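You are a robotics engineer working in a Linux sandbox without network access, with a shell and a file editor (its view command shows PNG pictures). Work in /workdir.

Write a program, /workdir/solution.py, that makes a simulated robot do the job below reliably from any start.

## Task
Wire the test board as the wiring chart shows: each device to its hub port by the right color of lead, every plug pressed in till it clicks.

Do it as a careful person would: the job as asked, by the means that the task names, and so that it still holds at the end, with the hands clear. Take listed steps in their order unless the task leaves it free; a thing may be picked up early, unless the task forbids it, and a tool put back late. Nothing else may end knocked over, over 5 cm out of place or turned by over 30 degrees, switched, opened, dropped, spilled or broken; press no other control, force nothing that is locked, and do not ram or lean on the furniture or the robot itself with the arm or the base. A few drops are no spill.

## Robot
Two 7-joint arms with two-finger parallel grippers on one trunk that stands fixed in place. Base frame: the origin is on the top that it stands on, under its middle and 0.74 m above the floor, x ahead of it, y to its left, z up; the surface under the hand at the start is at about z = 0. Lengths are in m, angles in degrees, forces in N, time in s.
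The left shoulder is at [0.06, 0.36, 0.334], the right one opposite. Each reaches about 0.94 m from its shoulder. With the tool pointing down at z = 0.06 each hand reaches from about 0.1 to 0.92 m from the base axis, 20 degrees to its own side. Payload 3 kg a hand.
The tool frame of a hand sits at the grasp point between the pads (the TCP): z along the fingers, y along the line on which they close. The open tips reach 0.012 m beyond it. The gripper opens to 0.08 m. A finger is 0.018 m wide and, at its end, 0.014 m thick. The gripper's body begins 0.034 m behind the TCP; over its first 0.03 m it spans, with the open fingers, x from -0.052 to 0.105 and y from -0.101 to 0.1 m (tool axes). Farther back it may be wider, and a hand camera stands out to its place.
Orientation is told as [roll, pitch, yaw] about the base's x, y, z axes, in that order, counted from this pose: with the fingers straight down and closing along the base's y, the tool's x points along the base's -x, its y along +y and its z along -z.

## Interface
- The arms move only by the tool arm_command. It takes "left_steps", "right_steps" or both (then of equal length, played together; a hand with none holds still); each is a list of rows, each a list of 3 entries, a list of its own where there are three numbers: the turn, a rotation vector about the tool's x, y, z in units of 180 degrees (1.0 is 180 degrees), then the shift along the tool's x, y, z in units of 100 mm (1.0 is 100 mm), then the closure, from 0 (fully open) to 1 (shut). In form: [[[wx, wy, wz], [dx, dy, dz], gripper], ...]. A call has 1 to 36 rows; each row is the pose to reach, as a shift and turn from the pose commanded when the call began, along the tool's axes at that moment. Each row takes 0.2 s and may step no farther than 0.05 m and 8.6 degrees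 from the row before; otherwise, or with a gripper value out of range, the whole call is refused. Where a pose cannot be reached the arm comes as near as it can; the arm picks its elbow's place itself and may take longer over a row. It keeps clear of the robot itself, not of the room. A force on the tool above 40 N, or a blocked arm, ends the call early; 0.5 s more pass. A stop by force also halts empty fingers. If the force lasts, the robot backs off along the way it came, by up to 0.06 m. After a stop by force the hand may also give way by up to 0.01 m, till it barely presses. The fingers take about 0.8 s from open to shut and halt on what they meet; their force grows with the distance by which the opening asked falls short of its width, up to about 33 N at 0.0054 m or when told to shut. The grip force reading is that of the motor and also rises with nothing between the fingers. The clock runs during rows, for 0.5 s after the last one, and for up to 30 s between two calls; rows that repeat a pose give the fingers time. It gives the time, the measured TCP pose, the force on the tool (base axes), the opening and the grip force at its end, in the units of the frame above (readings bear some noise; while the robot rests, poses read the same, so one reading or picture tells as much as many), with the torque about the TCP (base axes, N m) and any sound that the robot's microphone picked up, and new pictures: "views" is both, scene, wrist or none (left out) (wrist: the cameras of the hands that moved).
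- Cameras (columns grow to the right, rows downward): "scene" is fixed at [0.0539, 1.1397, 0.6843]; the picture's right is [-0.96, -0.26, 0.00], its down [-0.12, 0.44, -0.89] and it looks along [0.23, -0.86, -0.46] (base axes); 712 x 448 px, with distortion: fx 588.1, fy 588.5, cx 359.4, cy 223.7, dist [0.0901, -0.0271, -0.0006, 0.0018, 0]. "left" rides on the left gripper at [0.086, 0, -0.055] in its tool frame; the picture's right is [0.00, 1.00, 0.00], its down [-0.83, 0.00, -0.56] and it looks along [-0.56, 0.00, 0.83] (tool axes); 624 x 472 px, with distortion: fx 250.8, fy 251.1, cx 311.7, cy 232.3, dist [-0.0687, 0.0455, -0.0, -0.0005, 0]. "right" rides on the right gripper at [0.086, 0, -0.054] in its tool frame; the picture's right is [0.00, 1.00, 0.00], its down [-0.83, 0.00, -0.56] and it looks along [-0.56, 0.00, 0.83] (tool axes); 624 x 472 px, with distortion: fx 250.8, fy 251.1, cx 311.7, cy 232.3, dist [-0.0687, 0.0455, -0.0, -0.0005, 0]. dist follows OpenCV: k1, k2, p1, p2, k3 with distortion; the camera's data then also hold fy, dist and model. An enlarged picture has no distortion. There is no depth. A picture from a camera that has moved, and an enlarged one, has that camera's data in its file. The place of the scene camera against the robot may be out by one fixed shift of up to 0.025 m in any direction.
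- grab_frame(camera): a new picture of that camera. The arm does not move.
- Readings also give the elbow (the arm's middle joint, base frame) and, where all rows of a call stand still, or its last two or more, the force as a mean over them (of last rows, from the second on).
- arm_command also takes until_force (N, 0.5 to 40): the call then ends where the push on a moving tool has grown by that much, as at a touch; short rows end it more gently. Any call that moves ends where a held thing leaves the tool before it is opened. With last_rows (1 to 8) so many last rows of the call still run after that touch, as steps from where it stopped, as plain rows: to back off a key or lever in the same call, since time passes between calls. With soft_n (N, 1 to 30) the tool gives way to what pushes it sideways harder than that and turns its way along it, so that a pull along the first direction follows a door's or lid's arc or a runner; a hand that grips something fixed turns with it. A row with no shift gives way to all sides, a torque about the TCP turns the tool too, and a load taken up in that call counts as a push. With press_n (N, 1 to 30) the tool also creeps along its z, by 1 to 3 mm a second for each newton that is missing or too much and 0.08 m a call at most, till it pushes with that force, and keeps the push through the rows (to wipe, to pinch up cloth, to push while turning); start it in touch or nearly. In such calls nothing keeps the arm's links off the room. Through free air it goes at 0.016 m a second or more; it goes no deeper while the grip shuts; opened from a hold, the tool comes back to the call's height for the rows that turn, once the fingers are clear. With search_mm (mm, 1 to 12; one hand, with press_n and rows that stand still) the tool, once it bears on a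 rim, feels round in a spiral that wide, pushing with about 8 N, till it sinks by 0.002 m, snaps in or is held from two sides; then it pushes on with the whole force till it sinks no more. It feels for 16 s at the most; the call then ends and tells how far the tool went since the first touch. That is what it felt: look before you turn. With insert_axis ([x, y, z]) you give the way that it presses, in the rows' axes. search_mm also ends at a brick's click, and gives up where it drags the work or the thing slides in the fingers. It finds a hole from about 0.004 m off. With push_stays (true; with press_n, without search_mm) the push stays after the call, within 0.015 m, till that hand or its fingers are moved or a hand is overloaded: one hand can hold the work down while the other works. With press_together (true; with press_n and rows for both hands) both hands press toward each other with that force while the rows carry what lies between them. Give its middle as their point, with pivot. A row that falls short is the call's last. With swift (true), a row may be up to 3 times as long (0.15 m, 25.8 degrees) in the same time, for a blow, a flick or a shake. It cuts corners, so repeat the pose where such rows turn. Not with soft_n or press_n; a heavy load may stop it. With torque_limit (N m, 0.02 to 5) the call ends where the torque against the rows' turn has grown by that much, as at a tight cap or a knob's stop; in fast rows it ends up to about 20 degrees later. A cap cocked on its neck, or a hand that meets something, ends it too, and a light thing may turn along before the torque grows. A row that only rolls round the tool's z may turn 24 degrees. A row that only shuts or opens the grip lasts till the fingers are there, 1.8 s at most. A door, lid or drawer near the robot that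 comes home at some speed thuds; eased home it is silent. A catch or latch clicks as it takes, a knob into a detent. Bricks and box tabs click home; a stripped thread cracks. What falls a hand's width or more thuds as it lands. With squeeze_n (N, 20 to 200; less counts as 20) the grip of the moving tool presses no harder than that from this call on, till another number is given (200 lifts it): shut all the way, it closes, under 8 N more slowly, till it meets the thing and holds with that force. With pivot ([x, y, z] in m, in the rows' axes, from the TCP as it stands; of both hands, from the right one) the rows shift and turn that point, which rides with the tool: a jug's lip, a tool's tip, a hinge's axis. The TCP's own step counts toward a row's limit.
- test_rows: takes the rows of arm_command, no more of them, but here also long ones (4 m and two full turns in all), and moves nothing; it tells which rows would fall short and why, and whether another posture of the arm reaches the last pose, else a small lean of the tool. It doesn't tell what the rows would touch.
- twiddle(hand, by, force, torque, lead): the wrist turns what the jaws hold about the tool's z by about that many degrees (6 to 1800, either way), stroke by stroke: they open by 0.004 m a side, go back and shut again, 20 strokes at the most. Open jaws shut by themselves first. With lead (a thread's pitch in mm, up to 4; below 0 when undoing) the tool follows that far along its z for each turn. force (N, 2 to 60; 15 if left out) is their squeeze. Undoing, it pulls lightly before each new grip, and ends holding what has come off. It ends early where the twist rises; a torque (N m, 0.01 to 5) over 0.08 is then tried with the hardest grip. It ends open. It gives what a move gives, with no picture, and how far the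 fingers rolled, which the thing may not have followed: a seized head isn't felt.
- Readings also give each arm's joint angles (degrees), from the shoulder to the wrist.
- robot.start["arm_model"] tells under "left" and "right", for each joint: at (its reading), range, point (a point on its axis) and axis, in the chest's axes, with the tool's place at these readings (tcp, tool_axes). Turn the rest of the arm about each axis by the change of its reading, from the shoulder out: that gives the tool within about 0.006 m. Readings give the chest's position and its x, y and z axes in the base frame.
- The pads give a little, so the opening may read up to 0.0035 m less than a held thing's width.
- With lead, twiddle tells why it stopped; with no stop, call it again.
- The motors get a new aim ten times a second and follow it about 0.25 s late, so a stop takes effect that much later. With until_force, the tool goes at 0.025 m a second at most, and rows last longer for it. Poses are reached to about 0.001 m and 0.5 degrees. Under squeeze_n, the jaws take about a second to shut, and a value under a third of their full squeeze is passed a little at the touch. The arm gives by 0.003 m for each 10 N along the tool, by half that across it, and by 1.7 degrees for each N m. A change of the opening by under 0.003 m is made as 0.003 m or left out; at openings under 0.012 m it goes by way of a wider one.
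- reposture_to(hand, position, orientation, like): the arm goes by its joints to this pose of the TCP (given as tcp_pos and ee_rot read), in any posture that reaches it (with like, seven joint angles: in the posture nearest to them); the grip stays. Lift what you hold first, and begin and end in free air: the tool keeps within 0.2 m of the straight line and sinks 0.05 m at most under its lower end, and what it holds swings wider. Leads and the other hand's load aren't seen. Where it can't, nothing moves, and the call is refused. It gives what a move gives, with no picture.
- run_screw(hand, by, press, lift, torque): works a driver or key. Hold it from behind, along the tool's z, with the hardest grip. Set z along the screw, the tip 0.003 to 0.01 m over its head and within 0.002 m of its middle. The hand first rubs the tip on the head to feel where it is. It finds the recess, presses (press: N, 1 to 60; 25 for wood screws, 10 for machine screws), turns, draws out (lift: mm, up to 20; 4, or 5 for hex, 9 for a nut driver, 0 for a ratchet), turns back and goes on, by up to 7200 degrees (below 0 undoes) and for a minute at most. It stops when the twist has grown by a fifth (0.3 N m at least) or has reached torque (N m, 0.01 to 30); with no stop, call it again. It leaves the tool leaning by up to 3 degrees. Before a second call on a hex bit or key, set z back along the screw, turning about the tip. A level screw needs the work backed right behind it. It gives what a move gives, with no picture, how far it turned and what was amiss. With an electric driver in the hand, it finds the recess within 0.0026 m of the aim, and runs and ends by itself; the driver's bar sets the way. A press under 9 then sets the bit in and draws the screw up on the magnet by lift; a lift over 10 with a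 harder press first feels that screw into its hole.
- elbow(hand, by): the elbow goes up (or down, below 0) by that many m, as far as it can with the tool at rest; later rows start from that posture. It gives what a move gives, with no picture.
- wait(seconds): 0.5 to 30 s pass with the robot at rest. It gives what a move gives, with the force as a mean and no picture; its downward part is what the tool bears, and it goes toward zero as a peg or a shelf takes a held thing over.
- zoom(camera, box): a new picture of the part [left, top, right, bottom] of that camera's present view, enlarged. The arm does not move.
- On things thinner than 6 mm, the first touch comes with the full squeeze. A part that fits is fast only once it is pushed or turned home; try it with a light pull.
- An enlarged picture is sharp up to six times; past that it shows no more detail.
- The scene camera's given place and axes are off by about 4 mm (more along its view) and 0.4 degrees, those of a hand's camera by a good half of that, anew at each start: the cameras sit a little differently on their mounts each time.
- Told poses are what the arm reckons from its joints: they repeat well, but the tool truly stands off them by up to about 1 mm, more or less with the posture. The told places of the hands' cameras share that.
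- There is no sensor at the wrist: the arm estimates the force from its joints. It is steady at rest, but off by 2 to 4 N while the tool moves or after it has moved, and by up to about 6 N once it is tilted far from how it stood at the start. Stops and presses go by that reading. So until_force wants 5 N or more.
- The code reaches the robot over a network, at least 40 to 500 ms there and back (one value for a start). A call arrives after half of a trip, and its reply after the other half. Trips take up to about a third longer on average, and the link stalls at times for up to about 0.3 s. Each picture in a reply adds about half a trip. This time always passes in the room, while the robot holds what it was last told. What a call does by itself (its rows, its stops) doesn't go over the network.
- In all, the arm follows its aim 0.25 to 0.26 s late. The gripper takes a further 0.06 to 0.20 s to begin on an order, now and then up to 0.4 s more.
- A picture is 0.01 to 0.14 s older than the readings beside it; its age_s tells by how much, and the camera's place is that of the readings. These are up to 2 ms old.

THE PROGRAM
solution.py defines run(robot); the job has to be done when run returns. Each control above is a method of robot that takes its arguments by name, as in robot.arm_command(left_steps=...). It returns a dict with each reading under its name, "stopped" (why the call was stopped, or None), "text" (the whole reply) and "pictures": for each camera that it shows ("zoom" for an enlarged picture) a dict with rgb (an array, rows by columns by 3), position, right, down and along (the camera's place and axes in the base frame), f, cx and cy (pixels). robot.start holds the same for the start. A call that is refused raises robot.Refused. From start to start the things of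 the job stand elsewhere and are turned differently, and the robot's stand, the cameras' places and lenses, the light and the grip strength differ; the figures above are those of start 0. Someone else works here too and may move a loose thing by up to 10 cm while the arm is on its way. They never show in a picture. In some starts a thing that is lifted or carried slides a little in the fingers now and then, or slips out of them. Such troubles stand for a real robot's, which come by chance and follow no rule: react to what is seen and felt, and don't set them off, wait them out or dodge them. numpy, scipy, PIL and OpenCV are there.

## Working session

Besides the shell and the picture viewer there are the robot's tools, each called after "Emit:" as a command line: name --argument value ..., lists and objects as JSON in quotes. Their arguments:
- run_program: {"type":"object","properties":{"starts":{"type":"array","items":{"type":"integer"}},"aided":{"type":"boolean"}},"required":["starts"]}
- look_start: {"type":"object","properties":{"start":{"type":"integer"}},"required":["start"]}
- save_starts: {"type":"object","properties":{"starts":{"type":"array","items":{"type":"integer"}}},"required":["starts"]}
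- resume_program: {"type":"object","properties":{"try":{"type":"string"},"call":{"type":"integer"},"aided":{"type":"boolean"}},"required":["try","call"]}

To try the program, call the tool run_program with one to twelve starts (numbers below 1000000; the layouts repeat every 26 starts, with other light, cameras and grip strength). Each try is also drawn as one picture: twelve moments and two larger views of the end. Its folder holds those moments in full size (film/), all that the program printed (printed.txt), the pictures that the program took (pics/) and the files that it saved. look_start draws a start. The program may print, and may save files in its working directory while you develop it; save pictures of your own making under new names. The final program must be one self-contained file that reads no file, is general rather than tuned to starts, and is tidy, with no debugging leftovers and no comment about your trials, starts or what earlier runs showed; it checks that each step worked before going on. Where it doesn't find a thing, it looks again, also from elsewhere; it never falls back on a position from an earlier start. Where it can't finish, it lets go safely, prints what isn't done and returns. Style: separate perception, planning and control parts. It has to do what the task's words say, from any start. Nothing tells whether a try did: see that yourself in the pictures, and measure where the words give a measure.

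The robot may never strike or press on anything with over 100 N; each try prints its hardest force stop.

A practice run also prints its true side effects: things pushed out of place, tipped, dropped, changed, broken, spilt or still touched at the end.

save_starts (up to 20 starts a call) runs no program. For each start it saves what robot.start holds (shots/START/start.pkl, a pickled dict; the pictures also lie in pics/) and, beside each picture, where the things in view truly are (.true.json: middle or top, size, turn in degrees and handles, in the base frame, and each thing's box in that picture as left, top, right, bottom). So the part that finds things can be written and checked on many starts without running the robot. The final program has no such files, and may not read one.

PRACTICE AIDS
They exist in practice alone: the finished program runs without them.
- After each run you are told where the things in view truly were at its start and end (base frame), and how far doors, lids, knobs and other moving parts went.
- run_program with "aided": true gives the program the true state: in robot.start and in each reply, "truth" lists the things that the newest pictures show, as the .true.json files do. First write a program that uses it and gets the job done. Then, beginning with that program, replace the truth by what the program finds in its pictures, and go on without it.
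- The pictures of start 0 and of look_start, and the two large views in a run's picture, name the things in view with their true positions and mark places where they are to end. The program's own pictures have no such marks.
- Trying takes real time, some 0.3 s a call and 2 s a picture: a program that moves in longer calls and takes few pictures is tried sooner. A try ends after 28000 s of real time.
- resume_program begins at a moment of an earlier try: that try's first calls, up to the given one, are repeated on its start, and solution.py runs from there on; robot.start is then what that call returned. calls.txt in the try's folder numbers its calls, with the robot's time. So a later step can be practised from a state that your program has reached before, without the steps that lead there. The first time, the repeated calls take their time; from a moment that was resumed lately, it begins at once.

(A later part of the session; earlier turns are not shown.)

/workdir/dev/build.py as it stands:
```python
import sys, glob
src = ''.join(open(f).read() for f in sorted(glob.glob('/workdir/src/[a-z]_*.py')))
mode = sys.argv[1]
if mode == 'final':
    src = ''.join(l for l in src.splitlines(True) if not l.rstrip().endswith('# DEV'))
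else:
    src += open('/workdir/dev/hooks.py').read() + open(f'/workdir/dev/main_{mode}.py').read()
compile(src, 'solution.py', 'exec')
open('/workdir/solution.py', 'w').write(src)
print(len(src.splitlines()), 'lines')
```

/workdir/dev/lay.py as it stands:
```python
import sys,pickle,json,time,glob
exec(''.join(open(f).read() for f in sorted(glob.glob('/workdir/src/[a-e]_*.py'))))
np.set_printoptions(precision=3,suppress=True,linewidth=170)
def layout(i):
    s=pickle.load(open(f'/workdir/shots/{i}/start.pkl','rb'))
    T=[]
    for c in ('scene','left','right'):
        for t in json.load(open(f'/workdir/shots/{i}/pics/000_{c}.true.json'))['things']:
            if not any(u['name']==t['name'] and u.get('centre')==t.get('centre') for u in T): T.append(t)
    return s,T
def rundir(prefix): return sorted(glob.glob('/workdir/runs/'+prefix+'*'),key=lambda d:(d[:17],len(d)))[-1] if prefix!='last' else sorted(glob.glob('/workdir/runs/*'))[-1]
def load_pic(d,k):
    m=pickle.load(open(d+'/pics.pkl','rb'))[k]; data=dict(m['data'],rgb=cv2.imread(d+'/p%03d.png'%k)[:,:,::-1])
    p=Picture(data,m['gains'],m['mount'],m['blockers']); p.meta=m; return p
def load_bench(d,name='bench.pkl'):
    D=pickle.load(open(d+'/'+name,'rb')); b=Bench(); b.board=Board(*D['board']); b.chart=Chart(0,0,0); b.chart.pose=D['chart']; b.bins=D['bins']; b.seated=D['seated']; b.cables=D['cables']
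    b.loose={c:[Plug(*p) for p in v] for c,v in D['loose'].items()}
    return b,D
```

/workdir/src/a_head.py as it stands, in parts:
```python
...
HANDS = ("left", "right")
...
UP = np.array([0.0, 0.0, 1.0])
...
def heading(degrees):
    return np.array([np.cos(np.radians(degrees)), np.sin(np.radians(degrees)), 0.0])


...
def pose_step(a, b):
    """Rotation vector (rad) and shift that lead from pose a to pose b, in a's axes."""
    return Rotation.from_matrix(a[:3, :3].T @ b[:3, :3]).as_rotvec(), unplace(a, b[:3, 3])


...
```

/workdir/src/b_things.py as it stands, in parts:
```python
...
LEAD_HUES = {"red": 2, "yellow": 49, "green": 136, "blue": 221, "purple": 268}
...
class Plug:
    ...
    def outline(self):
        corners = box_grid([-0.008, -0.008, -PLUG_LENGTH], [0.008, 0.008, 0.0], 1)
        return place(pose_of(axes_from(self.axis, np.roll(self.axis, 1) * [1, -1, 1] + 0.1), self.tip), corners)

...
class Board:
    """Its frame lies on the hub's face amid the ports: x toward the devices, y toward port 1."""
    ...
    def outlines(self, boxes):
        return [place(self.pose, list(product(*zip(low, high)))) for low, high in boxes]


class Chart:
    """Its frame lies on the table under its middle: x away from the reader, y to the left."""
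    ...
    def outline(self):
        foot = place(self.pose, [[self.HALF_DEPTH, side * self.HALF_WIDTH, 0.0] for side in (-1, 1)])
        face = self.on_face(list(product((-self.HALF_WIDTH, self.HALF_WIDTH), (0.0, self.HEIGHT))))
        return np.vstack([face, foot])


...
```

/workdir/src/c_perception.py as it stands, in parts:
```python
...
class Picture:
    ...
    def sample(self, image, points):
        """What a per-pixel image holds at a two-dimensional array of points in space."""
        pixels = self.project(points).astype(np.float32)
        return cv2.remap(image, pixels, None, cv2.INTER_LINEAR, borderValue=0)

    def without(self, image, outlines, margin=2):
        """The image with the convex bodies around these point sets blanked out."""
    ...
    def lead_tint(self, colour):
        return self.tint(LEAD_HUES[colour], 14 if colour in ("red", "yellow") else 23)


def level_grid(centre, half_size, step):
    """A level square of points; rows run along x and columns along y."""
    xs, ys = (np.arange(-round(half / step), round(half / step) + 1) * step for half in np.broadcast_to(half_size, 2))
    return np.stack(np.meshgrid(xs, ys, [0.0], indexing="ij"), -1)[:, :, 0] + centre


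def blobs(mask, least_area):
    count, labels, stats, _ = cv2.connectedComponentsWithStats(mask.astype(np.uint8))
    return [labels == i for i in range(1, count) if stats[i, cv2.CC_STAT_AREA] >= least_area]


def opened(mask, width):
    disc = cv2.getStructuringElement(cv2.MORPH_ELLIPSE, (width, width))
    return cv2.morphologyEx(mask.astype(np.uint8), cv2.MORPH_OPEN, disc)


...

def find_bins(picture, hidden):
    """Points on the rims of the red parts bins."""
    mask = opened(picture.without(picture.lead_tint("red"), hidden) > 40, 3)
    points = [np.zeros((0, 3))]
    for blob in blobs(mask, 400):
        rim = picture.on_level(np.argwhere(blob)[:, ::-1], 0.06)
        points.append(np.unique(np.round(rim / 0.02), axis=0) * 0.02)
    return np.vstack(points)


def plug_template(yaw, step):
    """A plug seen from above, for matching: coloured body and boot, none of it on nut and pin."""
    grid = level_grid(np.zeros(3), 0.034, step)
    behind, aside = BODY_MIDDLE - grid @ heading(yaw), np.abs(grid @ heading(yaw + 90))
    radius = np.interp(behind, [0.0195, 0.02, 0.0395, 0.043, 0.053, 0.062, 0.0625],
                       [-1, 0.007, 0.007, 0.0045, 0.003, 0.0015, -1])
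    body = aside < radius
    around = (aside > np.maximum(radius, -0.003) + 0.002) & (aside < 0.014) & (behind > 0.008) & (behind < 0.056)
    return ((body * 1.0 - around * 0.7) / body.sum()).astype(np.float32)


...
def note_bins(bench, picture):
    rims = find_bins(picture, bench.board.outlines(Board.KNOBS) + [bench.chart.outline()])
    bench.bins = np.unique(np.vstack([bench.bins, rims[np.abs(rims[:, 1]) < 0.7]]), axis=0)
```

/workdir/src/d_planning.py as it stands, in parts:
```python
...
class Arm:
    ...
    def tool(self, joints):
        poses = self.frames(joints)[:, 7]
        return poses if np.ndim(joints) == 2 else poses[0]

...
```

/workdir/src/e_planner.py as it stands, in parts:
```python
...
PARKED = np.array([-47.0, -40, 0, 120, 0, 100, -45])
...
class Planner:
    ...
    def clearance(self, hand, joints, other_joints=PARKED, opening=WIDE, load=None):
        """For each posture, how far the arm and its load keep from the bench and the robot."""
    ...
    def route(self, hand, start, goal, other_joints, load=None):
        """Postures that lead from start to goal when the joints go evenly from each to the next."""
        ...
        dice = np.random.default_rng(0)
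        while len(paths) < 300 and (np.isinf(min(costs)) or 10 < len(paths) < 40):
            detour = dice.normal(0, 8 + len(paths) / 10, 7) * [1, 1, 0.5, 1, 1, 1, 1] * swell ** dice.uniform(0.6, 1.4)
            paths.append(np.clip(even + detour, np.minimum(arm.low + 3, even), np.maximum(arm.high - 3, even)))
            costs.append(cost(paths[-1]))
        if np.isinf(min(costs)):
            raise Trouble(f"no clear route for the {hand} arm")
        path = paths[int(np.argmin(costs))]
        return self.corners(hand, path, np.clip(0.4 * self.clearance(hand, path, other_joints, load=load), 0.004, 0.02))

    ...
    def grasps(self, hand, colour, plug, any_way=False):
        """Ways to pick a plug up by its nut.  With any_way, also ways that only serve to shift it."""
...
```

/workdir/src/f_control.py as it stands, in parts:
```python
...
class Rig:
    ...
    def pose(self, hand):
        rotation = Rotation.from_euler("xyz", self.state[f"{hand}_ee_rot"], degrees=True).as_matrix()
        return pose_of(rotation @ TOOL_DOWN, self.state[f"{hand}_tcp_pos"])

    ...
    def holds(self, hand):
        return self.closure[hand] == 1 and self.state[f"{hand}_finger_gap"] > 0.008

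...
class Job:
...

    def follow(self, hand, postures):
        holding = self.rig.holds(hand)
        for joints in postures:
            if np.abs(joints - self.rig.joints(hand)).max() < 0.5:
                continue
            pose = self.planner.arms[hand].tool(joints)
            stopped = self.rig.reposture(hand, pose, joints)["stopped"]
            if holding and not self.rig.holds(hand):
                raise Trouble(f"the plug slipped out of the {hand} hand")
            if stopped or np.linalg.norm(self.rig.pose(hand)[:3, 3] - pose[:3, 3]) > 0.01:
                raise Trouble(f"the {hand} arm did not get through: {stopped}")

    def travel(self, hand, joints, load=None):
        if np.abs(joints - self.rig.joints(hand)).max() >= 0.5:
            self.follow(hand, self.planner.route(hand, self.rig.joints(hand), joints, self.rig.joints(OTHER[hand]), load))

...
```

View /workdir/view/a.png

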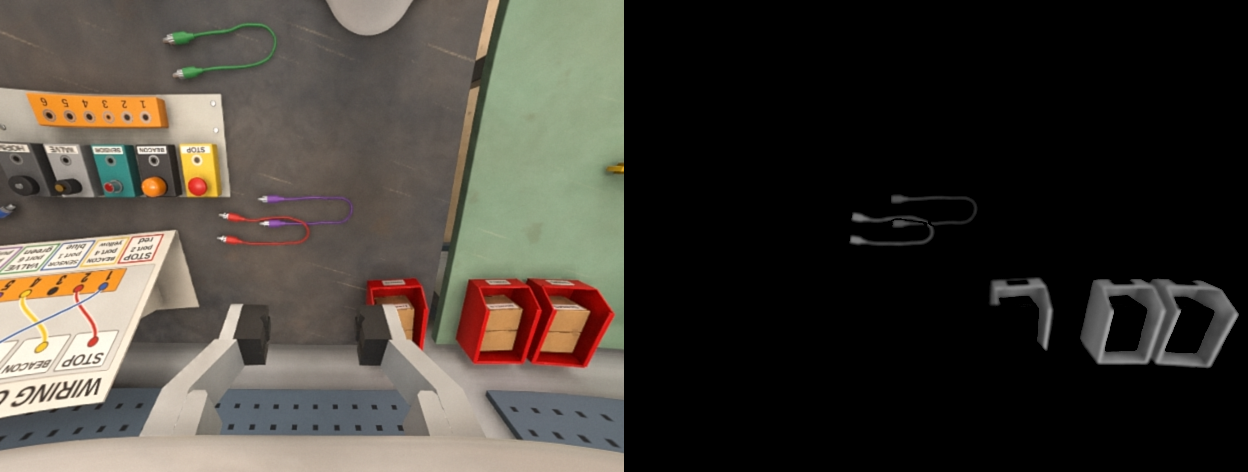

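```bash
cd /workdir && python3 - <<'E'
import re
p='src/c_perception.py'; s=open(p).read()
a=s.index('def find_bins'); b=s.index('def plug_template')
s=s[:a]+'''def find_bins(picture, hidden):
    """Points on the rims of the parts bins: red things that are far bigger than a plug."""
    grid = level_grid([0.4, 0.0, 0.06], (0.4, 0.7), 0.002)
    red = picture.sample(picture.without(picture.lead_tint("red"), hidden), grid) > 40
    rims = np.vstack([np.zeros((0, 3))] + [grid[blob] for blob in blobs(opened(red, 5), 300)])
    return np.unique(np.round(rims / 0.02), axis=0) * 0.02


'''+s[b:]
s=s.replace("np.vstack([bench.bins, rims[np.abs(rims[:, 1]) < 0.7]])","np.vstack([bench.bins, rims])")
open(p,'w').write(s)
p='src/f_control.py'; s=open(p).read()
s=s.replace('''    def follow(self, hand, postures):
        holding = self.rig.holds(hand)
        for joints in postures:
            if np.abs(joints - self.rig.joints(hand)).max() < 0.5:
                continue
''','''    def is_at(self, hand, joints):
        spin, shift = pose_step(self.rig.pose(hand), self.planner.arms[hand].tool(joints))
        return np.abs(joints - self.rig.joints(hand)).max() < 8 and np.linalg.norm(shift) < 0.003 and np.linalg.norm(spin) < 0.02

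    def follow(self, hand, postures):
        holding = self.rig.holds(hand)
        for joints in postures:
''')
s=s.replace("        if np.abs(joints - self.rig.joints(hand)).max() >= 0.5:\n","        if not self.is_at(hand, joints):\n")
open(p,'w').write(s)
p='src/e_planner.py'; s=open(p).read()
s=s.replace("np.clip(0.4 * self.clearance(hand, path, other_joints, load=load), 0.004, 0.02))","np.clip(0.4 * self.clearance(hand, path, other_joints, load=load), 0.004, 0.05 if load is None else 0.02))")
open(p,'w').write(s)
exec(open('/workdir/dev/lay.py').read())
d=rundir('011'); b,D=load_bench(d)
for k in (1,9,10,12,14,16):
    r=find_bins(load_pic(d,k),b.board.outlines(Board.KNOBS)+[b.chart.outline()]); print(len(r), r.min(0) if len(r) else '', np.abs(r[:,1]).min() if len(r) else '')
E
python3 dev/build.py survey
```

```text
244 [ 0.54 -0.7   0.06] 0.32
143 [ 0.56 -0.7   0.06] 0.3
100 [0.56 0.38 0.06] 0.38
220 [ 0.56 -0.68  0.06] 0.34
77 [0.56 0.38 0.06] 0.38
117 [0.58 0.38 0.06] 0.38
1539 lines
```

Emit:
run_program --starts '[0,1,2,3,4,5,6,7,8,9,10,11]'

```text
start 0: the program ran to its end; ended at 61 s after 42 calls; force stops 0; side effects: none; picture: runs/012_start0/film.png
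truly, at the start (base frame, m): red lead middle [0.308, 0.374, 0.005]; red plug middle [0.339, 0.278, 0.007], turned 33.0 degrees; red plug middle [0.381, 0.306, 0.007], turned 31.0 degrees; yellow lead middle [0.288, -0.389, 0.004]; yellow plug middle [0.219, -0.316, 0.008], turned 29.0 degrees; yellow plug middle [0.263, -0.292, 0.008], turned -151.0 degrees; blue lead middle [0.385, -0.355, 0.004]; blue plug middle [0.366, -0.257, 0.008], turned 176.0 degrees; blue plug middle [0.416, -0.26, 0.008], turned -3.0 degrees; green lead middle [0.283, 0.393, 0.004]; green plug middle [0.238, 0.305, 0.008], turned 168.0 degrees; green plug middle [0.286, 0.293, 0.008], turned -9.0 degrees; purple lead middle [0.455, 0.373, 0.004]; purple plug middle [0.43, 0.276, 0.008], turned 0.0 degrees; purple plug middle [0.48, 0.276, 0.008], turned 180.0 degrees; wiring chart middle [0.625, 0.061, 0.133], turned -96.0 degrees
truly, at the end (base frame, m): red lead middle [0.308, 0.374, 0.005]; red plug middle [0.339, 0.278, 0.007], turned 33.0 degrees; red plug middle [0.381, 0.306, 0.007], turned 31.0 degrees; yellow lead middle [0.288, -0.389, 0.004]; yellow plug middle [0.219, -0.316, 0.008], turned 29.0 degrees; yellow plug middle [0.263, -0.292, 0.008], turned -151.0 degrees; blue lead middle [0.385, -0.355, 0.004]; blue plug middle [0.366, -0.257, 0.008], turned 176.0 degrees; blue plug middle [0.416, -0.26, 0.008], turned -3.0 degrees; green lead middle [0.283, 0.393, 0.004]; green plug middle [0.238, 0.305, 0.008], turned 168.0 degrees; green plug middle [0.286, 0.293, 0.008], turned -9.0 degrees; purple lead middle [0.455, 0.373, 0.004]; purple plug middle [0.43, 0.276, 0.008], turned 0.0 degrees; purple plug middle [0.48, 0.276, 0.008], turned 180.0 degrees
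Not done: stop; missing []
calls 42 pics 11 cpu 6 seated 0

start 1: the program ran to its end; ended at 60 s after 42 calls; force stops 0; side effects: none; picture: runs/012_start1/film.png
truly, at the start (base frame, m): red lead middle [0.352, 0.412, 0.004]; red plug middle [0.344, 0.312, 0.008], turned -171.0 degrees; red plug middle [0.393, 0.321, 0.008], turned -171.0 degrees; yellow lead middle [0.306, -0.359, 0.004]; yellow plug middle [0.278, -0.263, 0.008], turned 2.0 degrees; yellow plug middle [0.327, -0.261, 0.008], turned -178.0 degrees; blue lead middle [0.483, -0.372, 0.004]; blue plug middle [0.419, -0.296, 0.008], turned -156.0 degrees; blue plug middle [0.464, -0.274, 0.008], turned 26.0 degrees; green lead middle [0.263, 0.338, 0.004]; green plug middle [0.225, 0.246, 0.008], turned -37.0 degrees; purple lead middle [0.44, 0.397, 0.004]; purple plug middle [0.457, 0.298, 0.008], turned 24.0 degrees; purple plug middle [0.502, 0.319, 0.008], turned -156.0 degrees; wiring chart middle [0.653, 0.041, 0.133], turned -87.0 degrees; parts carton middle [0.687, 0.55, 0.032], turned -85.0 degrees
truly, at the end (base frame, m): red lead middle [0.352, 0.412, 0.004]; red plug middle [0.344, 0.312, 0.008], turned -171.0 degrees; red plug middle [0.393, 0.321, 0.008], turned -171.0 degrees; yellow lead middle [0.306, -0.359, 0.004]; yellow plug middle [0.278, -0.263, 0.008], turned 2.0 degrees; yellow plug middle [0.327, -0.261, 0.008], turned -178.0 degrees; blue lead middle [0.483, -0.372, 0.004]; blue plug middle [0.419, -0.296, 0.008], turned -156.0 degrees; blue plug middle [0.464, -0.274, 0.008], turned 26.0 degrees; green lead middle [0.263, 0.338, 0.004]; green plug middle [0.185, 0.276, 0.008], turned 143.0 degrees; green plug middle [0.225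, 0.246, 0.008], turned -37.0 degrees; purple lead middle [0.44, 0.397, 0.004]; purple plug middle [0.457, 0.298, 0.008], turned 24.0 degrees; purple plug middle [0.502, 0.319, 0.008], turned -156.0 degrees
Not done: stop; missing []
calls 42 pics 11 cpu 5 seated 0

start 2: the program ran to its end; ended at 66 s after 42 calls; force stops 0; side effects: none; picture: runs/012_start2/film.png
truly, at the start (base frame, m): red lead middle [0.299, 0.374, 0.004]; red plug middle [0.332, 0.276, 0.008], turned -147.0 degrees; red plug middle [0.37, 0.31, 0.008], turned -152.0 degrees; yellow lead middle [0.255, -0.354, 0.004]; yellow plug middle [0.219, -0.262, 0.008], turned 7.0 degrees; yellow plug middle [0.268, -0.255, 0.008], turned -173.0 degrees; blue lead middle [0.464, -0.342, 0.004]; blue plug middle [0.395, -0.269, 0.008], turned -152.0 degrees; blue plug middle [0.439, -0.245, 0.008], turned 29.0 degrees; green lead middle [0.252, 0.38, 0.005]; green plug middle [0.203, 0.295, 0.007], turned -16.0 degrees; green plug middle [0.241, 0.28, 0.007], turned -17.0 degrees; purple lead middle [0.454, 0.348, 0.004]; purple plug middle [0.421, 0.253, 0.008], turned -4.0 degrees; purple plug middle [0.471, 0.25, 0.008], turned 176.0 degrees; wiring chart middle [0.606, 0.024, 0.133], turned -92.0 degrees
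truly, at the end (base frame, m): red lead middle [0.299, 0.374, 0.004]; red plug middle [0.332, 0.276, 0.008], turned -147.0 degrees; red plug middle [0.37, 0.31, 0.008], turned -152.0 degrees; yellow lead middle [0.255, -0.354, 0.004]; yellow plug middle [0.219, -0.262, 0.008], turned 7.0 degrees; yellow plug middle [0.268, -0.255, 0.008], turned -173.0 degrees; blue lead middle [0.464, -0.342, 0.004]; blue plug middle [0.395, -0.269, 0.008], turned -152.0 degrees; blue plug middle [0.439, -0.245, 0.008], turned 29.0 degrees; green lead middle [0.252, 0.38, 0.005]; green plug middle [0.203, 0.295, 0.007], turned -16.0 degrees; green plug middle [0.241, 0.28, 0.007], turned -17.0 degrees; purple lead middle [0.454, 0.348, 0.004]; purple plug middle [0.421, 0.253, 0.008], turned -4.0 degrees; purple plug middle [0.471, 0.25, 0.008], turned 176.0 degrees
Not done: stop; missing []
calls 42 pics 11 cpu 6 seated 0

start 3: the program ran to its end; ended at 64 s after 42 calls; force stops 0; side effects: none; picture: runs/012_start3/film.png
truly, at the start (base frame, m): red lead middle [0.478, 0.196, 0.005]; red plug middle [0.446, 0.104, 0.008], turned -11.0 degrees; red plug middle [0.495, 0.095, 0.008], turned 169.0 degrees; yellow lead middle [0.274, -0.477, 0.004]; yellow plug middle [0.215, -0.397, 0.008], turned 22.0 degrees; yellow plug middle [0.262, -0.378, 0.008], turned -159.0 degrees; blue lead middle [0.463, -0.451, 0.004]; blue plug middle [0.392, -0.38, 0.008], turned -151.0 degrees; blue plug middle [0.436, -0.354, 0.008], turned 31.0 degrees; green lead middle [0.149, 0.145, 0.004]; green plug middle [0.138, 0.046, 0.008], turned -172.0 degrees; green plug middle [0.187, 0.053, 0.008], turned 8.0 degrees; purple lead middle [0.433, 0.283, 0.004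]; purple plug middle [0.409, 0.186, 0.008], turned 1.0 degrees; purple plug middle [0.46, 0.187, 0.008], turned -179.0 degrees; wiring chart middle [0.591, -0.218, 0.133], turned -84.0 degrees
truly, at the end (base frame, m): red lead middle [0.478, 0.196, 0.005]; red plug middle [0.446, 0.104, 0.008], turned -11.0 degrees; red plug middle [0.495, 0.095, 0.008], turned 169.0 degrees; yellow lead middle [0.274, -0.477, 0.004]; yellow plug middle [0.215, -0.397, 0.008], turned 22.0 degrees; yellow plug middle [0.262, -0.378, 0.008], turned -159.0 degrees; blue lead middle [0.463, -0.451, 0.004]; blue plug middle [0.392, -0.38, 0.008], turned -151.0 degrees; blue plug middle [0.436, -0.354, 0.008], turned 31.0 degrees; green lead middle [0.149, 0.145, 0.004]; green plug middle [0.138, 0.046, 0.008], turned -172.0 degrees; green plug middle [0.187, 0.053, 0.008], turned 8.0 degrees; purple lead middle [0.433, 0.283, 0.004]; purple plug middle [0.409, 0.186, 0.008], turned 1.0 degrees; purple plug middle [0.46, 0.187, 0.008], turned -179.0 degrees; wiring chart middle [0.591, -0.218, 0.133], turned -84.0 degrees
Not done: stop; missing []
calls 42 pics 11 cpu 6 seated 0

start 4: the program ran to its end; ended at 75 s after 43 calls; force stops 0; side effects: none; picture: runs/012_start4/film.png
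truly, at the start (base frame, m): red lead middle [0.35, 0.421, 0.004]; red plug middle [0.327, 0.323, 0.008], turned -180.0 degrees; red plug middle [0.377, 0.324, 0.008], turned -179.0 degrees; yellow lead middle [0.21, -0.332, 0.004]; yellow plug middle [0.22, -0.233, 0.008], turned -20.0 degrees; yellow plug middle [0.267, -0.251, 0.008], turned 159.0 degrees; blue lead middle [0.339, -0.335, 0.004]; blue plug middle [0.353, -0.236, 0.008], turned 156.0 degrees; blue plug middle [0.399, -0.255, 0.008], turned -22.0 degrees; green lead middle [0.215, 0.46, 0.004]; green plug middle [0.188, 0.364, 0.008], turned 178.0 degrees; green plug middle [0.237, 0.363, 0.008], turned -1.0 degrees; purple lead middle [0.389, 0.499, 0.005]; purple plug middle [0.362, 0.402, 0.007], turned 178.0 degrees; purple plug middle [0.411, 0.401, 0.007], turned 178.0 degrees; wiring chart middle [0.612, 0.104, 0.133], turned -89.0 degrees
truly, at the end (base frame, m): red lead middle [0.35, 0.421, 0.004]; red plug middle [0.327, 0.323, 0.008], turned -180.0 degrees; red plug middle [0.377, 0.324, 0.008], turned -179.0 degrees; yellow lead middle [0.21, -0.332, 0.004]; yellow plug middle [0.22, -0.233, 0.008], turned -20.0 degrees; yellow plug middle [0.267, -0.251, 0.008], turned 159.0 degrees; blue lead middle [0.339, -0.335, 0.004]; blue plug middle [0.353, -0.236, 0.008], turned 156.0 degrees; blue plug middle [0.399, -0.255, 0.008], turned -22.0 degrees; green lead middle [0.215, 0.46, 0.004]; green plug middle [0.188, 0.364, 0.008], turned 178.0 degrees; green plug middle [0.237, 0.363, 0.008], turned -1.0 degrees; purple lead middle [0.389, 0.499, 0.005]; purple plug middle [0.362, 0.402, 0.007], turned 178.0 degrees; purple plug middle [0.411, 0.401, 0.007], turned 178.0 degrees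; wiring chart middle [0.612, 0.104, 0.133], turned -89.0 degrees
Not done: stop; missing []
calls 43 pics 11 cpu 5 seated 0

start 5: the program ran to its end; ended at 69 s after 42 calls; force stops 0; side effects: none; picture: runs/012_start5/film.png
truly, at the start (base frame, m): red lead middle [0.377, 0.368, 0.004]; red plug middle [0.321, 0.285, 0.008], turned 160.0 degrees; red plug middle [0.367, 0.268, 0.008], turned -16.0 degrees; yellow lead middle [0.283, -0.4, 0.004]; yellow plug middle [0.277, -0.3, 0.008], turned -11.0 degrees; yellow plug middle [0.326, -0.31, 0.008], turned 169.0 degrees; blue lead middle [0.454, -0.404, 0.004]; blue plug middle [0.389, -0.328, 0.008], turned -155.0 degrees; blue plug middle [0.434, -0.306, 0.008], turned 27.0 degrees; green lead middle [0.209, 0.395, 0.004]; green plug middle [0.168, 0.305, 0.008], turned 170.0 degrees; green plug middle [0.217, 0.296, 0.008], turned -10.0 degrees; purple lead middle [0.409, 0.341, 0.005]; purple plug middle [0.433, 0.243, 0.007], turned 29.0 degrees; purple plug middle [0.476, 0.268, 0.007], turned 27.0 degrees; wiring chart middle [0.644, 0.071, 0.133], turned -88.0 degrees
truly, at the end (base frame, m): red lead middle [0.377, 0.368, 0.004]; red plug middle [0.321, 0.285, 0.008], turned 160.0 degrees; red plug middle [0.367, 0.268, 0.008], turned -16.0 degrees; yellow lead middle [0.283, -0.4, 0.004]; yellow plug middle [0.277, -0.3, 0.008], turned -11.0 degrees; yellow plug middle [0.326, -0.31, 0.008], turned 169.0 degrees; blue lead middle [0.454, -0.404, 0.004]; blue plug middle [0.389, -0.328, 0.008], turned -155.0 degrees; blue plug middle [0.434, -0.306, 0.008], turned 27.0 degrees; green lead middle [0.209, 0.395, 0.004]; green plug middle [0.168, 0.305, 0.008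], turned 170.0 degrees; green plug middle [0.217, 0.296, 0.008], turned -10.0 degrees; purple lead middle [0.409, 0.341, 0.005]; purple plug middle [0.433, 0.243, 0.007], turned 29.0 degrees; purple plug middle [0.476, 0.268, 0.007], turned 27.0 degrees
Not done: stop; missing []
calls 42 pics 11 cpu 5 seated 0

start 6: the program ran to its end; ended at 64 s after 43 calls; force stops 0; side effects: none; picture: runs/012_start6/film.png
truly, at the start (base frame, m): red lead middle [0.345, 0.416, 0.004]; red plug middle [0.333, 0.317, 0.008], turned -173.0 degrees; red plug middle [0.383, 0.323, 0.008], turned -173.0 degrees; yellow lead middle [0.254, -0.417, 0.004]; yellow plug middle [0.24, -0.318, 0.008], turned -7.0 degrees; yellow plug middle [0.29, -0.324, 0.008], turned 173.0 degrees; blue lead middle [0.51, -0.381, 0.004]; blue plug middle [0.431, -0.319, 0.008], turned -144.0 degrees; blue plug middle [0.471, -0.288, 0.008], turned 38.0 degrees; green plug middle [0.255, 0.261, 0.008], turned 10.0 degrees; purple lead middle [0.575, 0.365, 0.004]; purple plug middle [0.516, 0.284, 0.008], turned -22.0 degrees; purple plug middle [0.562, 0.266, 0.008], turned 158.0 degrees; wiring chart middle [0.633, -0.04, 0.133], turned -85.0 degrees; parts carton middle [0.687, 0.55, 0.032], turned -85.0 degrees; parts bin middle [0.675, 0.55, 0.038], turned -87.0 degrees
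truly, at the end (base frame, m): red lead middle [0.345, 0.416, 0.004]; red plug middle [0.333, 0.317, 0.008], turned -173.0 degrees; red plug middle [0.383, 0.323, 0.008], turned -173.0 degrees; yellow lead middle [0.254, -0.417, 0.004]; yellow plug middle [0.24, -0.318, 0.008], turned -7.0 degrees; yellow plug middle [0.29, -0.324, 0.008], turned 173.0 degrees; blue lead middle [0.51, -0.381, 0.004]; blue plug middle [0.431, -0.319, 0.008], turned -144.0 degrees; blue plug middle [0.471, -0.288, 0.008], turned 38.0 degrees; green lead middle [0.214, 0.352, 0.004]; green plug middle [0.206, 0.252, 0.008], turned -170.0 degrees; green plug middle [0.255, 0.261, 0.008], turned 10.0 degrees; purple lead middle [0.575, 0.365, 0.004]; purple plug middle [0.516, 0.284, 0.008], turned -22.0 degrees; purple plug middle [0.562, 0.266, 0.008], turned 158.0 degrees
Not done: stop; missing []
calls 43 pics 11 cpu 5 seated 0

start 7: the program ran to its end; ended at 71 s after 42 calls; force stops 0; side effects: none; picture: runs/012_start7/film.png
truly, at the start (base frame, m): red lead middle [0.392, 0.405, 0.006]; red plug middle [0.323, 0.328, 0.007], turned -30.0 degrees; red plug middle [0.367, 0.312, 0.007], turned -30.0 degrees; yellow lead middle [0.195, -0.363, 0.004]; yellow plug middle [0.169, -0.267, 0.008], turned 1.0 degrees; yellow plug middle [0.219, -0.266, 0.008], turned -179.0 degrees; blue lead middle [0.387, -0.413, 0.004]; blue plug middle [0.388, -0.313, 0.008], turned 164.0 degrees; blue plug middle [0.436, -0.325, 0.008], turned -14.0 degrees; green lead middle [0.26, 0.411, 0.004]; green plug middle [0.229, 0.316, 0.008], turned 176.0 degrees; green plug middle [0.279, 0.313, 0.008], turned -3.0 degrees; purple lead middle [0.404, 0.382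, 0.007]; purple plug middle [0.412, 0.293, 0.008], turned 15.0 degrees; purple plug middle [0.441, 0.29, 0.007], turned 29.0 degrees; wiring chart middle [0.632, 0.121, 0.133], turned -84.0 degrees
truly, at the end (base frame, m): red lead middle [0.392, 0.405, 0.006]; red plug middle [0.323, 0.328, 0.007], turned -30.0 degrees; red plug middle [0.367, 0.312, 0.007], turned -30.0 degrees; yellow lead middle [0.195, -0.363, 0.004]; yellow plug middle [0.169, -0.267, 0.008], turned 1.0 degrees; yellow plug middle [0.219, -0.266, 0.008], turned -179.0 degrees; blue lead middle [0.387, -0.413, 0.004]; blue plug middle [0.388, -0.313, 0.008], turned 164.0 degrees; blue plug middle [0.436, -0.325, 0.008], turned -14.0 degrees; green lead middle [0.26, 0.411, 0.004]; green plug middle [0.229, 0.316, 0.008], turned 176.0 degrees; green plug middle [0.279, 0.313, 0.008], turned -3.0 degrees; purple lead middle [0.404, 0.382, 0.007]; purple plug middle [0.412, 0.293, 0.008], turned 15.0 degrees; purple plug middle [0.441, 0.29, 0.007], turned 29.0 degrees; wiring chart middle [0.632, 0.121, 0.133], turned -84.0 degrees
Not done: stop; missing []
calls 42 pics 11 cpu 5 seated 0

start 8: the program ran to its end; ended at 60 s after 43 calls; force stops 0; side effects: none; picture: runs/012_start8/film.png
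truly, at the start (base frame, m): red lead middle [0.362, 0.384, 0.004]; red plug middle [0.347, 0.285, 0.008], turned -175.0 degrees; red plug middle [0.397, 0.29, 0.008], turned 6.0 degrees; yellow lead middle [0.322, -0.376, 0.004]; yellow plug middle [0.262, -0.296, 0.008], turned 22.0 degrees; yellow plug middle [0.309, -0.277, 0.008], turned -158.0 degrees; blue lead middle [0.446, -0.399, 0.004]; blue plug middle [0.413, -0.304, 0.008], turned -176.0 degrees; blue plug middle [0.463, -0.3, 0.008], turned 5.0 degrees; green lead middle [0.264, 0.354, 0.004]; green plug middle [0.253, 0.255, 0.008], turned -172.0 degrees; green plug middle [0.303, 0.262, 0.008], turned 8.0 degrees; purple lead middle [0.432, 0.373, 0.004]; purple plug middle [0.451, 0.274, 0.008], turned 26.0 degrees; purple plug middle [0.496, 0.296, 0.008], turned -154.0 degrees; wiring chart middle [0.557, -0.017, 0.133], turned -92.0 degrees
truly, at the end (base frame, m): red lead middle [0.362, 0.384, 0.004]; red plug middle [0.347, 0.285, 0.008], turned -175.0 degrees; red plug middle [0.397, 0.29, 0.008], turned 6.0 degrees; yellow lead middle [0.322, -0.376, 0.004]; yellow plug middle [0.262, -0.296, 0.008], turned 22.0 degrees; yellow plug middle [0.309, -0.277, 0.008], turned -158.0 degrees; blue lead middle [0.446, -0.399, 0.004]; blue plug middle [0.413, -0.304, 0.008], turned -176.0 degrees; blue plug middle [0.463, -0.3, 0.008], turned 5.0 degrees; green lead middle [0.264, 0.354, 0.004]; green plug middle [0.253, 0.255, 0.008], turned -172.0 degrees; green plug middle [0.303, 0.262, 0.008], turned 8.0 degrees; purple lead middle [0.432, 0.373, 0.004]; purple plug middle [0.451, 0.274, 0.008], turned 26.0 degrees; purple plug middle [0.496, 0.296, 0.008], turned -154.0 degrees
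Not done: stop; missing []
calls 43 pics 11 cpu 6 seated 0

start 9: the program ran to its end; ended at 70 s after 42 calls; force stops 0; side effects: none; picture: runs/012_start9/film.png
truly, at the start (base frame, m): red lead middle [0.375, 0.364, 0.004]; red plug middle [0.339, 0.271, 0.008], turned 173.0 degrees; red plug middle [0.389, 0.265, 0.008], turned 173.0 degrees; yellow lead middle [0.261, -0.382, 0.004]; yellow plug middle [0.196, -0.306, 0.008], turned 26.0 degrees; yellow plug middle [0.241, -0.284, 0.008], turned -154.0 degrees; blue lead middle [0.488, -0.39, 0.004]; blue plug middle [0.427, -0.312, 0.008], turned -157.0 degrees; blue plug middle [0.472, -0.291, 0.008], turned 24.0 degrees; green lead middle [0.237, 0.326, 0.004]; green plug middle [0.159, 0.263, 0.008], turned 143.0 degrees; green plug middle [0.199, 0.233, 0.008], turned -36.0 degrees; purple lead middle [0.443, 0.347, 0.004]; purple plug middle [0.429, 0.248, 0.008], turned 7.0 degrees; purple plug middle [0.479, 0.254, 0.008], turned -174.0 degrees; wiring chart middle [0.628, 0.096, 0.133], turned -95.0 degrees
truly, at the end (base frame, m): red lead middle [0.375, 0.364, 0.004]; red plug middle [0.339, 0.271, 0.008], turned 173.0 degrees; red plug middle [0.389, 0.265, 0.008], turned 173.0 degrees; yellow lead middle [0.261, -0.382, 0.004]; yellow plug middle [0.196, -0.306, 0.008], turned 26.0 degrees; yellow plug middle [0.241, -0.284, 0.008], turned -154.0 degrees; blue lead middle [0.488, -0.39, 0.004]; blue plug middle [0.427, -0.312, 0.008], turned -157.0 degrees; blue plug middle [0.472, -0.291, 0.008], turned 24.0 degrees; green lead middle [0.237, 0.326, 0.004]; green plug middle [0.159, 0.263, 0.008], turned 143.0 degrees; green plug middle [0.199, 0.233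, 0.008], turned -36.0 degrees; purple lead middle [0.443, 0.347, 0.004]; purple plug middle [0.429, 0.248, 0.008], turned 7.0 degrees; purple plug middle [0.479, 0.254, 0.008], turned -174.0 degrees; wiring chart middle [0.628, 0.096, 0.133], turned -95.0 degrees
Not done: stop; missing []
calls 42 pics 11 cpu 6 seated 0

start 10: the program ran to its end; ended at 67 s after 42 calls; force stops 0; side effects: none; picture: runs/012_start10/film.png
truly, at the start (base frame, m): red lead middle [0.368, 0.408, 0.005]; red plug middle [0.336, 0.311, 0.008], turned 179.0 degrees; red plug middle [0.385, 0.311, 0.008], turned 0.0 degrees; yellow lead middle [0.239, -0.41, 0.004]; yellow plug middle [0.264, -0.314, 0.008], turned -29.0 degrees; yellow plug middle [0.307, -0.338, 0.008], turned 151.0 degrees; blue lead middle [0.415, -0.379, 0.004]; blue plug middle [0.422, -0.279, 0.008], turned 160.0 degrees; blue plug middle [0.47, -0.295, 0.008], turned -18.0 degrees; green lead middle [0.21, 0.371, 0.004]; green plug middle [0.156, 0.287, 0.008], turned 162.0 degrees; green plug middle [0.204, 0.272, 0.008], turned -18.0 degrees; purple lead middle [0.434, 0.373, 0.007]; purple plug middle [0.441, 0.274, 0.007], turned 17.0 degrees; purple plug middle [0.488, 0.288, 0.007], turned 19.0 degrees; wiring chart middle [0.592, 0.017, 0.133], turned -93.0 degrees
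truly, at the end (base frame, m): red lead middle [0.368, 0.408, 0.005]; red plug middle [0.336, 0.311, 0.008], turned 179.0 degrees; red plug middle [0.385, 0.311, 0.008], turned 0.0 degrees; yellow lead middle [0.239, -0.41, 0.004]; yellow plug middle [0.264, -0.314, 0.008], turned -29.0 degrees; yellow plug middle [0.307, -0.338, 0.008], turned 151.0 degrees; blue lead middle [0.415, -0.379, 0.004]; blue plug middle [0.422, -0.279, 0.008], turned 160.0 degrees; blue plug middle [0.47, -0.295, 0.008], turned -18.0 degrees; green lead middle [0.21, 0.371, 0.004]; green plug middle [0.156, 0.287, 0.008], turned 162.0 degrees; green plug middle [0.204, 0.272, 0.008], turned -18.0 degrees; purple lead middle [0.434, 0.373, 0.007]; purple plug middle [0.441, 0.274, 0.007], turned 17.0 degrees; purple plug middle [0.488, 0.288, 0.007], turned 19.0 degrees
Not done: stop; missing []
calls 42 pics 11 cpu 5 seated 0

start 11: the program ran to its end; ended at 67 s after 44 calls; force stops 0; side effects: none; picture: runs/012_start11/film.png
truly, at the start (base frame, m): red lead middle [0.346, 0.251, 0.004]; red plug middle [0.334, 0.152, 0.008], turned -173.0 degrees; red plug middle [0.383, 0.158, 0.008], turned -173.0 degrees; yellow lead middle [0.231, -0.447, 0.004]; yellow plug middle [0.219, -0.348, 0.008], turned -7.0 degrees; yellow plug middle [0.269, -0.355, 0.008], turned 173.0 degrees; blue lead middle [0.345, -0.445, 0.004]; blue plug middle [0.318, -0.349, 0.008], turned 180.0 degrees; blue plug middle [0.369, -0.348, 0.008], turned 1.0 degrees; green lead middle [0.182, 0.22, 0.004]; green plug middle [0.12, 0.142, 0.008], turned 156.0 degrees; green plug middle [0.166, 0.121, 0.008], turned -24.0 degrees; purple lead middle [0.512, 0.272, 0.004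]; purple plug middle [0.491, 0.174, 0.008], turned 2.0 degrees; purple plug middle [0.541, 0.176, 0.008], turned -178.0 degrees; parts carton middle [0.687, -0.53, 0.032], turned -90.0 degrees
truly, at the end (base frame, m): red lead middle [0.346, 0.251, 0.004]; red plug middle [0.334, 0.152, 0.008], turned -173.0 degrees; red plug middle [0.383, 0.158, 0.008], turned -173.0 degrees; yellow lead middle [0.231, -0.447, 0.004]; yellow plug middle [0.219, -0.348, 0.008], turned -7.0 degrees; yellow plug middle [0.269, -0.355, 0.008], turned 173.0 degrees; blue lead middle [0.345, -0.445, 0.004]; blue plug middle [0.318, -0.349, 0.008], turned 180.0 degrees; blue plug middle [0.369, -0.348, 0.008], turned 1.0 degrees; green lead middle [0.182, 0.22, 0.004]; green plug middle [0.12, 0.142, 0.008], turned 156.0 degrees; green plug middle [0.166, 0.121, 0.008], turned -24.0 degrees; purple lead middle [0.512, 0.272, 0.004]; purple plug middle [0.491, 0.174, 0.008], turned 2.0 degrees; purple plug middle [0.541, 0.176, 0.008], turned -178.0 degrees; wiring chart middle [0.597, -0.11, 0.133], turned -106.0 degrees
Not done: stop; missing []
calls 44 pics 12 cpu 6 seated 0
```

```bash
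cd /workdir && cat > /tmp/t3.py <<'E'
exec(open('/workdir/dev/lay.py').read())
def grasp_report(b,P):
    out=[]
    for c in LEAD_HUES:
        best=[]
        for pl in b.loose[c]:
            for h in HANDS:
                g=P.grasps(h,c,pl)
                if g: best.append((round(float(g[0].cost),1),h[0]))
        out.append('%s %s'%(c[0],' '.join('%s%.1f'%(h,v) for v,h in sorted(best)[:3]) or 'NONE'))
    return ' | '.join(out)
for i in range(12):
    b,D=load_bench(f'/workdir/runs/012_start{i}'); P=Planner(D['start'],b); t=time.time()
    print(i,b.board.pose[:2,3],grasp_report(b,P),'%.1fs'%(time.time()-t))
for i in range(12,26):
    s,T=layout(i); b,D=load_bench('/workdir/runs/012_start0'); b.cables={c:np.zeros((0,3)) for c in LEAD_HUES}
    ch=[t for t in T if 'chart' in t['name']]
    if ch: b.chart=Chart(*ch[0]['centre'][:2],(ch[0]['yaw']+180)%180-90)
    for c in LEAD_HUES:
        b.loose[c]=[]
        for t in T:
            if t['name']==c+' plug':
                a=heading(t['yaw']+90); a=a*(-np.sign(a[1]) if c in('red','green','purple') else np.sign(a[1]))
                b.loose[c].append(Plug(np.array(t['centre'])*[1,1,0]+0.0075*UP+0.0265*a,a))
    ys=[p.tip[1] for c in ('red','green','purple') for p in b.loose[c]]; ys2=[p.tip[1] for c in ('yellow','blue') for p in b.loose[c]]
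    y=0.0 if min(ys)>0.15 else -0.1
    b.board=Board([0.26,y,0.034],0); P=Planner(s,b)
    print(i,y,grasp_report(b,P))
E
python3 /tmp/t3.py
```

```text
0 [ 0.26 -0.  ] r r0.0 r1.0 l2.8 | y l0.0 l5.3 | g r0.3 r0.3 | b l0.0 l0.4 r3.3 | p r0.0 l2.1 r3.9 2.9s
1 [ 0.259 -0.   ] r r0.0 r0.0 l6.0 | y l0.0 l0.0 r9.1 | g r1.5 | b l0.0 l0.0 r0.7 | p r0.0 r1.8 l2.0 2.8s
2 [0.26 0.  ] r r0.0 r1.1 l3.6 | y l0.0 l0.1 r10.3 | g r0.8 r3.0 | b l0.0 l0.6 r1.7 | p r0.7 l2.9 3.0s
3 [ 0.261 -0.1  ] r l1.9 r1.9 r3.2 | y l0.4 | g l3.1 r3.6 | b l0.6 l0.7 r2.6 | p r1.0 l3.0 r4.0 2.9s
4 [0.261 0.05 ] r r0.4 r1.2 l9.2 | y l0.0 l0.0 r8.1 | g r2.3 | b l0.0 l0.3 r2.9 | p r1.0 r4.3 l4.6 2.8s
5 [0.259 0.   ] r r0.0 r0.0 l7.4 | y l0.0 l0.0 | g r0.9 r4.9 | b l0.0 l0.0 r2.3 | p r2.4 r3.1 l5.2 2.8s
6 [0.26 0.  ] r r0.0 r0.0 l7.0 | y l0.0 l0.0 | g r0.0 r0.3 l9.4 | b l0.0 l0.0 r0.7 | p l0.0 r0.0 r0.0 3.1s
7 [0.26  0.001] r r0.0 r1.3 | y l0.1 l1.0 | g r0.4 r0.8 | b l0.0 l4.4 r5.0 | p r0.9 r3.2 l4.4 2.9s
8 [0.26  0.001] r r1.1 r1.1 l6.8 | y l0.0 l0.0 | g r0.0 r0.0 l10.0 | b l0.0 l0.0 r0.7 | p r2.3 r4.0 l4.1 2.5s
9 [ 0.26 -0.  ] r r0.0 r1.7 l7.1 | y l0.0 | g r1.8 r5.0 | b l0.0 l0.6 r2.0 | p r0.1 l3.0 r3.6 3.0s
10 [0.26  0.001] r r0.0 r0.2 l6.5 | y l0.0 l0.0 r6.5 | g r0.8 r4.6 | b l0.4 r5.0 | p r0.0 r1.9 l2.6 2.7s
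11 [ 0.26  -0.099] r r1.0 r1.2 l5.4 | y l0.0 l2.4 | g r0.8 l5.1 | b l0.0 l0.3 | p r0.0 r0.0 l0.7 3.1s
12 0.0 r r0.0 r0.5 l5.9 | y l0.0 l0.0 r8.4 | g r0.6 r2.7 l12.1 | b l0.2 l0.4 r4.6 | p NONE
13 0.0 r r0.4 r1.1 l7.0 | y l0.0 | g r0.5 r0.7 | b l2.0 r3.6 l3.8 | p NONE
14 0.0 r r0.1 l2.5 | y l0.0 | g r0.3 r0.3 | b l0.0 l1.6 r4.0 | p l0.0 r0.0 r0.0
15 0.0 r r1.1 r1.2 l5.7 | y l0.5 l1.1 | g r0.3 r4.1 | b l0.0 l0.4 r7.5 | p r0.0 l2.1 l4.4
16 -0.1 r r0.0 l3.6 | y l0.0 l2.5 | g NONE | b l0.0 r8.1 | p r0.0 r0.0 l2.2
17 0.0 r r0.0 r1.2 l9.6 | y l0.0 l0.0 r11.9 | g r0.3 r5.8 | b l6.0 r8.8 | p r0.1 r0.5 l0.9
18 -0.1 r r0.0 r1.2 l3.7 | y l0.0 l0.1 | g NONE | b l0.7 r5.6 | p r0.0 r0.0 l1.3
19 0.0 r r0.8 r1.1 l5.6 | y l0.0 l3.8 | g r0.0 r0.1 l10.4 | b l0.0 l2.6 r5.6 | p r0.0 l0.8 r1.3
20 0.0 r r2.2 l2.4 r4.0 | y l1.5 r9.2 | g r0.3 r5.3 | b NONE | p l3.8 r4.9
21 0.0 r r0.0 r1.1 l2.7 | y l0.0 l0.5 r11.1 | g NONE | b l0.1 l0.9 r5.0 | p l2.5 r2.5
22 0.0 r r1.0 r1.5 l8.2 | y l0.0 l0.0 r9.9 | g r0.7 r5.6 | b l0.2 l2.6 r5.3 | p r1.2 l1.6 r1.6
23 -0.1 r r0.0 r0.0 l7.9 | y l4.0 | g r1.5 l4.3 | b NONE | p NONE
24 -0.1 r r1.1 r1.2 l4.3 | y NONE | g r1.1 l8.8 | b l0.4 r6.3 r6.8 | p r0.0 r0.1 l0.8
25 -0.1 r r0.0 r1.1 l3.6 | y l0.0 l0.9 | g r3.1 l5.5 | b l0.4 l3.1 r3.6 | p r0.0 r0.0 l0.1
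```

```bash
cd /workdir && python3 dev/build.py full
```

```text
1536 lines
```

Emit:
run_program --starts '[8]' --aided true

```text
start 8: the program ran to its end; ended at 68 s after 46 calls; force stops 0; side effects: none; picture: runs/013_start8/film.png
truly, at the start (base frame, m): red lead middle [0.362, 0.384, 0.004]; red plug middle [0.347, 0.285, 0.008], turned -175.0 degrees; red plug middle [0.397, 0.29, 0.008], turned 6.0 degrees; yellow lead middle [0.322, -0.376, 0.004]; yellow plug middle [0.262, -0.296, 0.008], turned 22.0 degrees; yellow plug middle [0.309, -0.277, 0.008], turned -158.0 degrees; blue lead middle [0.446, -0.399, 0.004]; blue plug middle [0.413, -0.304, 0.008], turned -176.0 degrees; blue plug middle [0.463, -0.3, 0.008], turned 5.0 degrees; green lead middle [0.264, 0.354, 0.004]; green plug middle [0.253, 0.255, 0.008], turned -172.0 degrees; green plug middle [0.303, 0.262, 0.008], turned 8.0 degrees; purple lead middle [0.432, 0.373, 0.004]; purple plug middle [0.451, 0.274, 0.008], turned 26.0 degrees; purple plug middle [0.496, 0.296, 0.008], turned -154.0 degrees; wiring chart middle [0.557, -0.017, 0.133], turned -92.0 degrees
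truly, at the end (base frame, m): red lead middle [0.362, 0.384, 0.004]; red plug middle [0.347, 0.285, 0.008], turned -175.0 degrees; red plug middle [0.397, 0.29, 0.008], turned 6.0 degrees; yellow lead middle [0.322, -0.376, 0.004]; yellow plug middle [0.262, -0.296, 0.008], turned 22.0 degrees; yellow plug middle [0.309, -0.277, 0.008], turned -158.0 degrees; blue lead middle [0.446, -0.399, 0.004]; blue plug middle [0.413, -0.304, 0.008], turned -176.0 degrees; blue plug middle [0.463, -0.3, 0.008], turned 5.0 degrees; green lead middle [0.264, 0.354, 0.004]; green plug middle [0.253, 0.255, 0.008], turned -172.0 degrees; green plug middle [0.303, 0.262, 0.008], turned 8.0 degrees; purple lead middle [0.432, 0.373, 0.004]; purple plug middle [0.451, 0.274, 0.008], turned 26.0 degrees; purple plug middle [0.496, 0.296, 0.008], turned -154.0 degrees
Not done: the robot refused reposture_to: it found no way there; nothing moved
calls 45 pics 11 cpu 9 seated 0
```

```bash
cd /workdir; d=$(ls -d runs/* | tail -1); sed -n '/steps/,$p' $d/log.txt | cut -c1-200 | head -120
```

```text
    steps [(np.float64(0.2), 'green', 'right', array([0.2508, 0.2593])), (np.float64(0.2), 'green', 'right', array([0.3001, 0.2664])), (np.float64(0.2), 'blue', 'left', array([ 0.4615, -0.3054])), (np
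44 t67 rep l [0.2821, 0.5589, 0.5565] [-42, -42, 0, 123, 0, 101, -40] F [-0.1, 0.5, 0.6] gap 0.0357   
45 t68 rep l [0.2729, 0.5883, 0.5696] [-44, -40, -2, 120, -1, 100, -44] F [-1.2, 0.7, -0.8] gap 0.0357   
```

```bash
cd /workdir && tail -3 runs/013_start8/calls.txt | cut -c1-300; python3 - <<'E'
exec(open('/workdir/dev/lay.py').read())
b,D=load_bench(rundir('013')); P=Planner(D['start'],b); A=P.arms['right']
g=P.grasps('right','green',b.loose['green'][0])[0]; print(g.joints,g.ready)
q0=np.array([12,-31,1,134,4,92,13.])
r=P.route('right',q0,g.ready,PARKED); print(r,A.tool(r)[:,:3,3], P.clearance('right',r))
E
```

```text
43 59.6 s grab_frame
44 67.0 s reposture_to
45 67.9 s reposture_to
[ 72.103  42.961   0.    106.472   0.     30.567 -25.936] [ 72.103  28.762   0.    109.383   0.     41.855 -25.936]
[[ 72.103  28.762   0.    109.383   0.     41.855 -25.936]] [[0.254 0.239 0.134]] [0.026]
```

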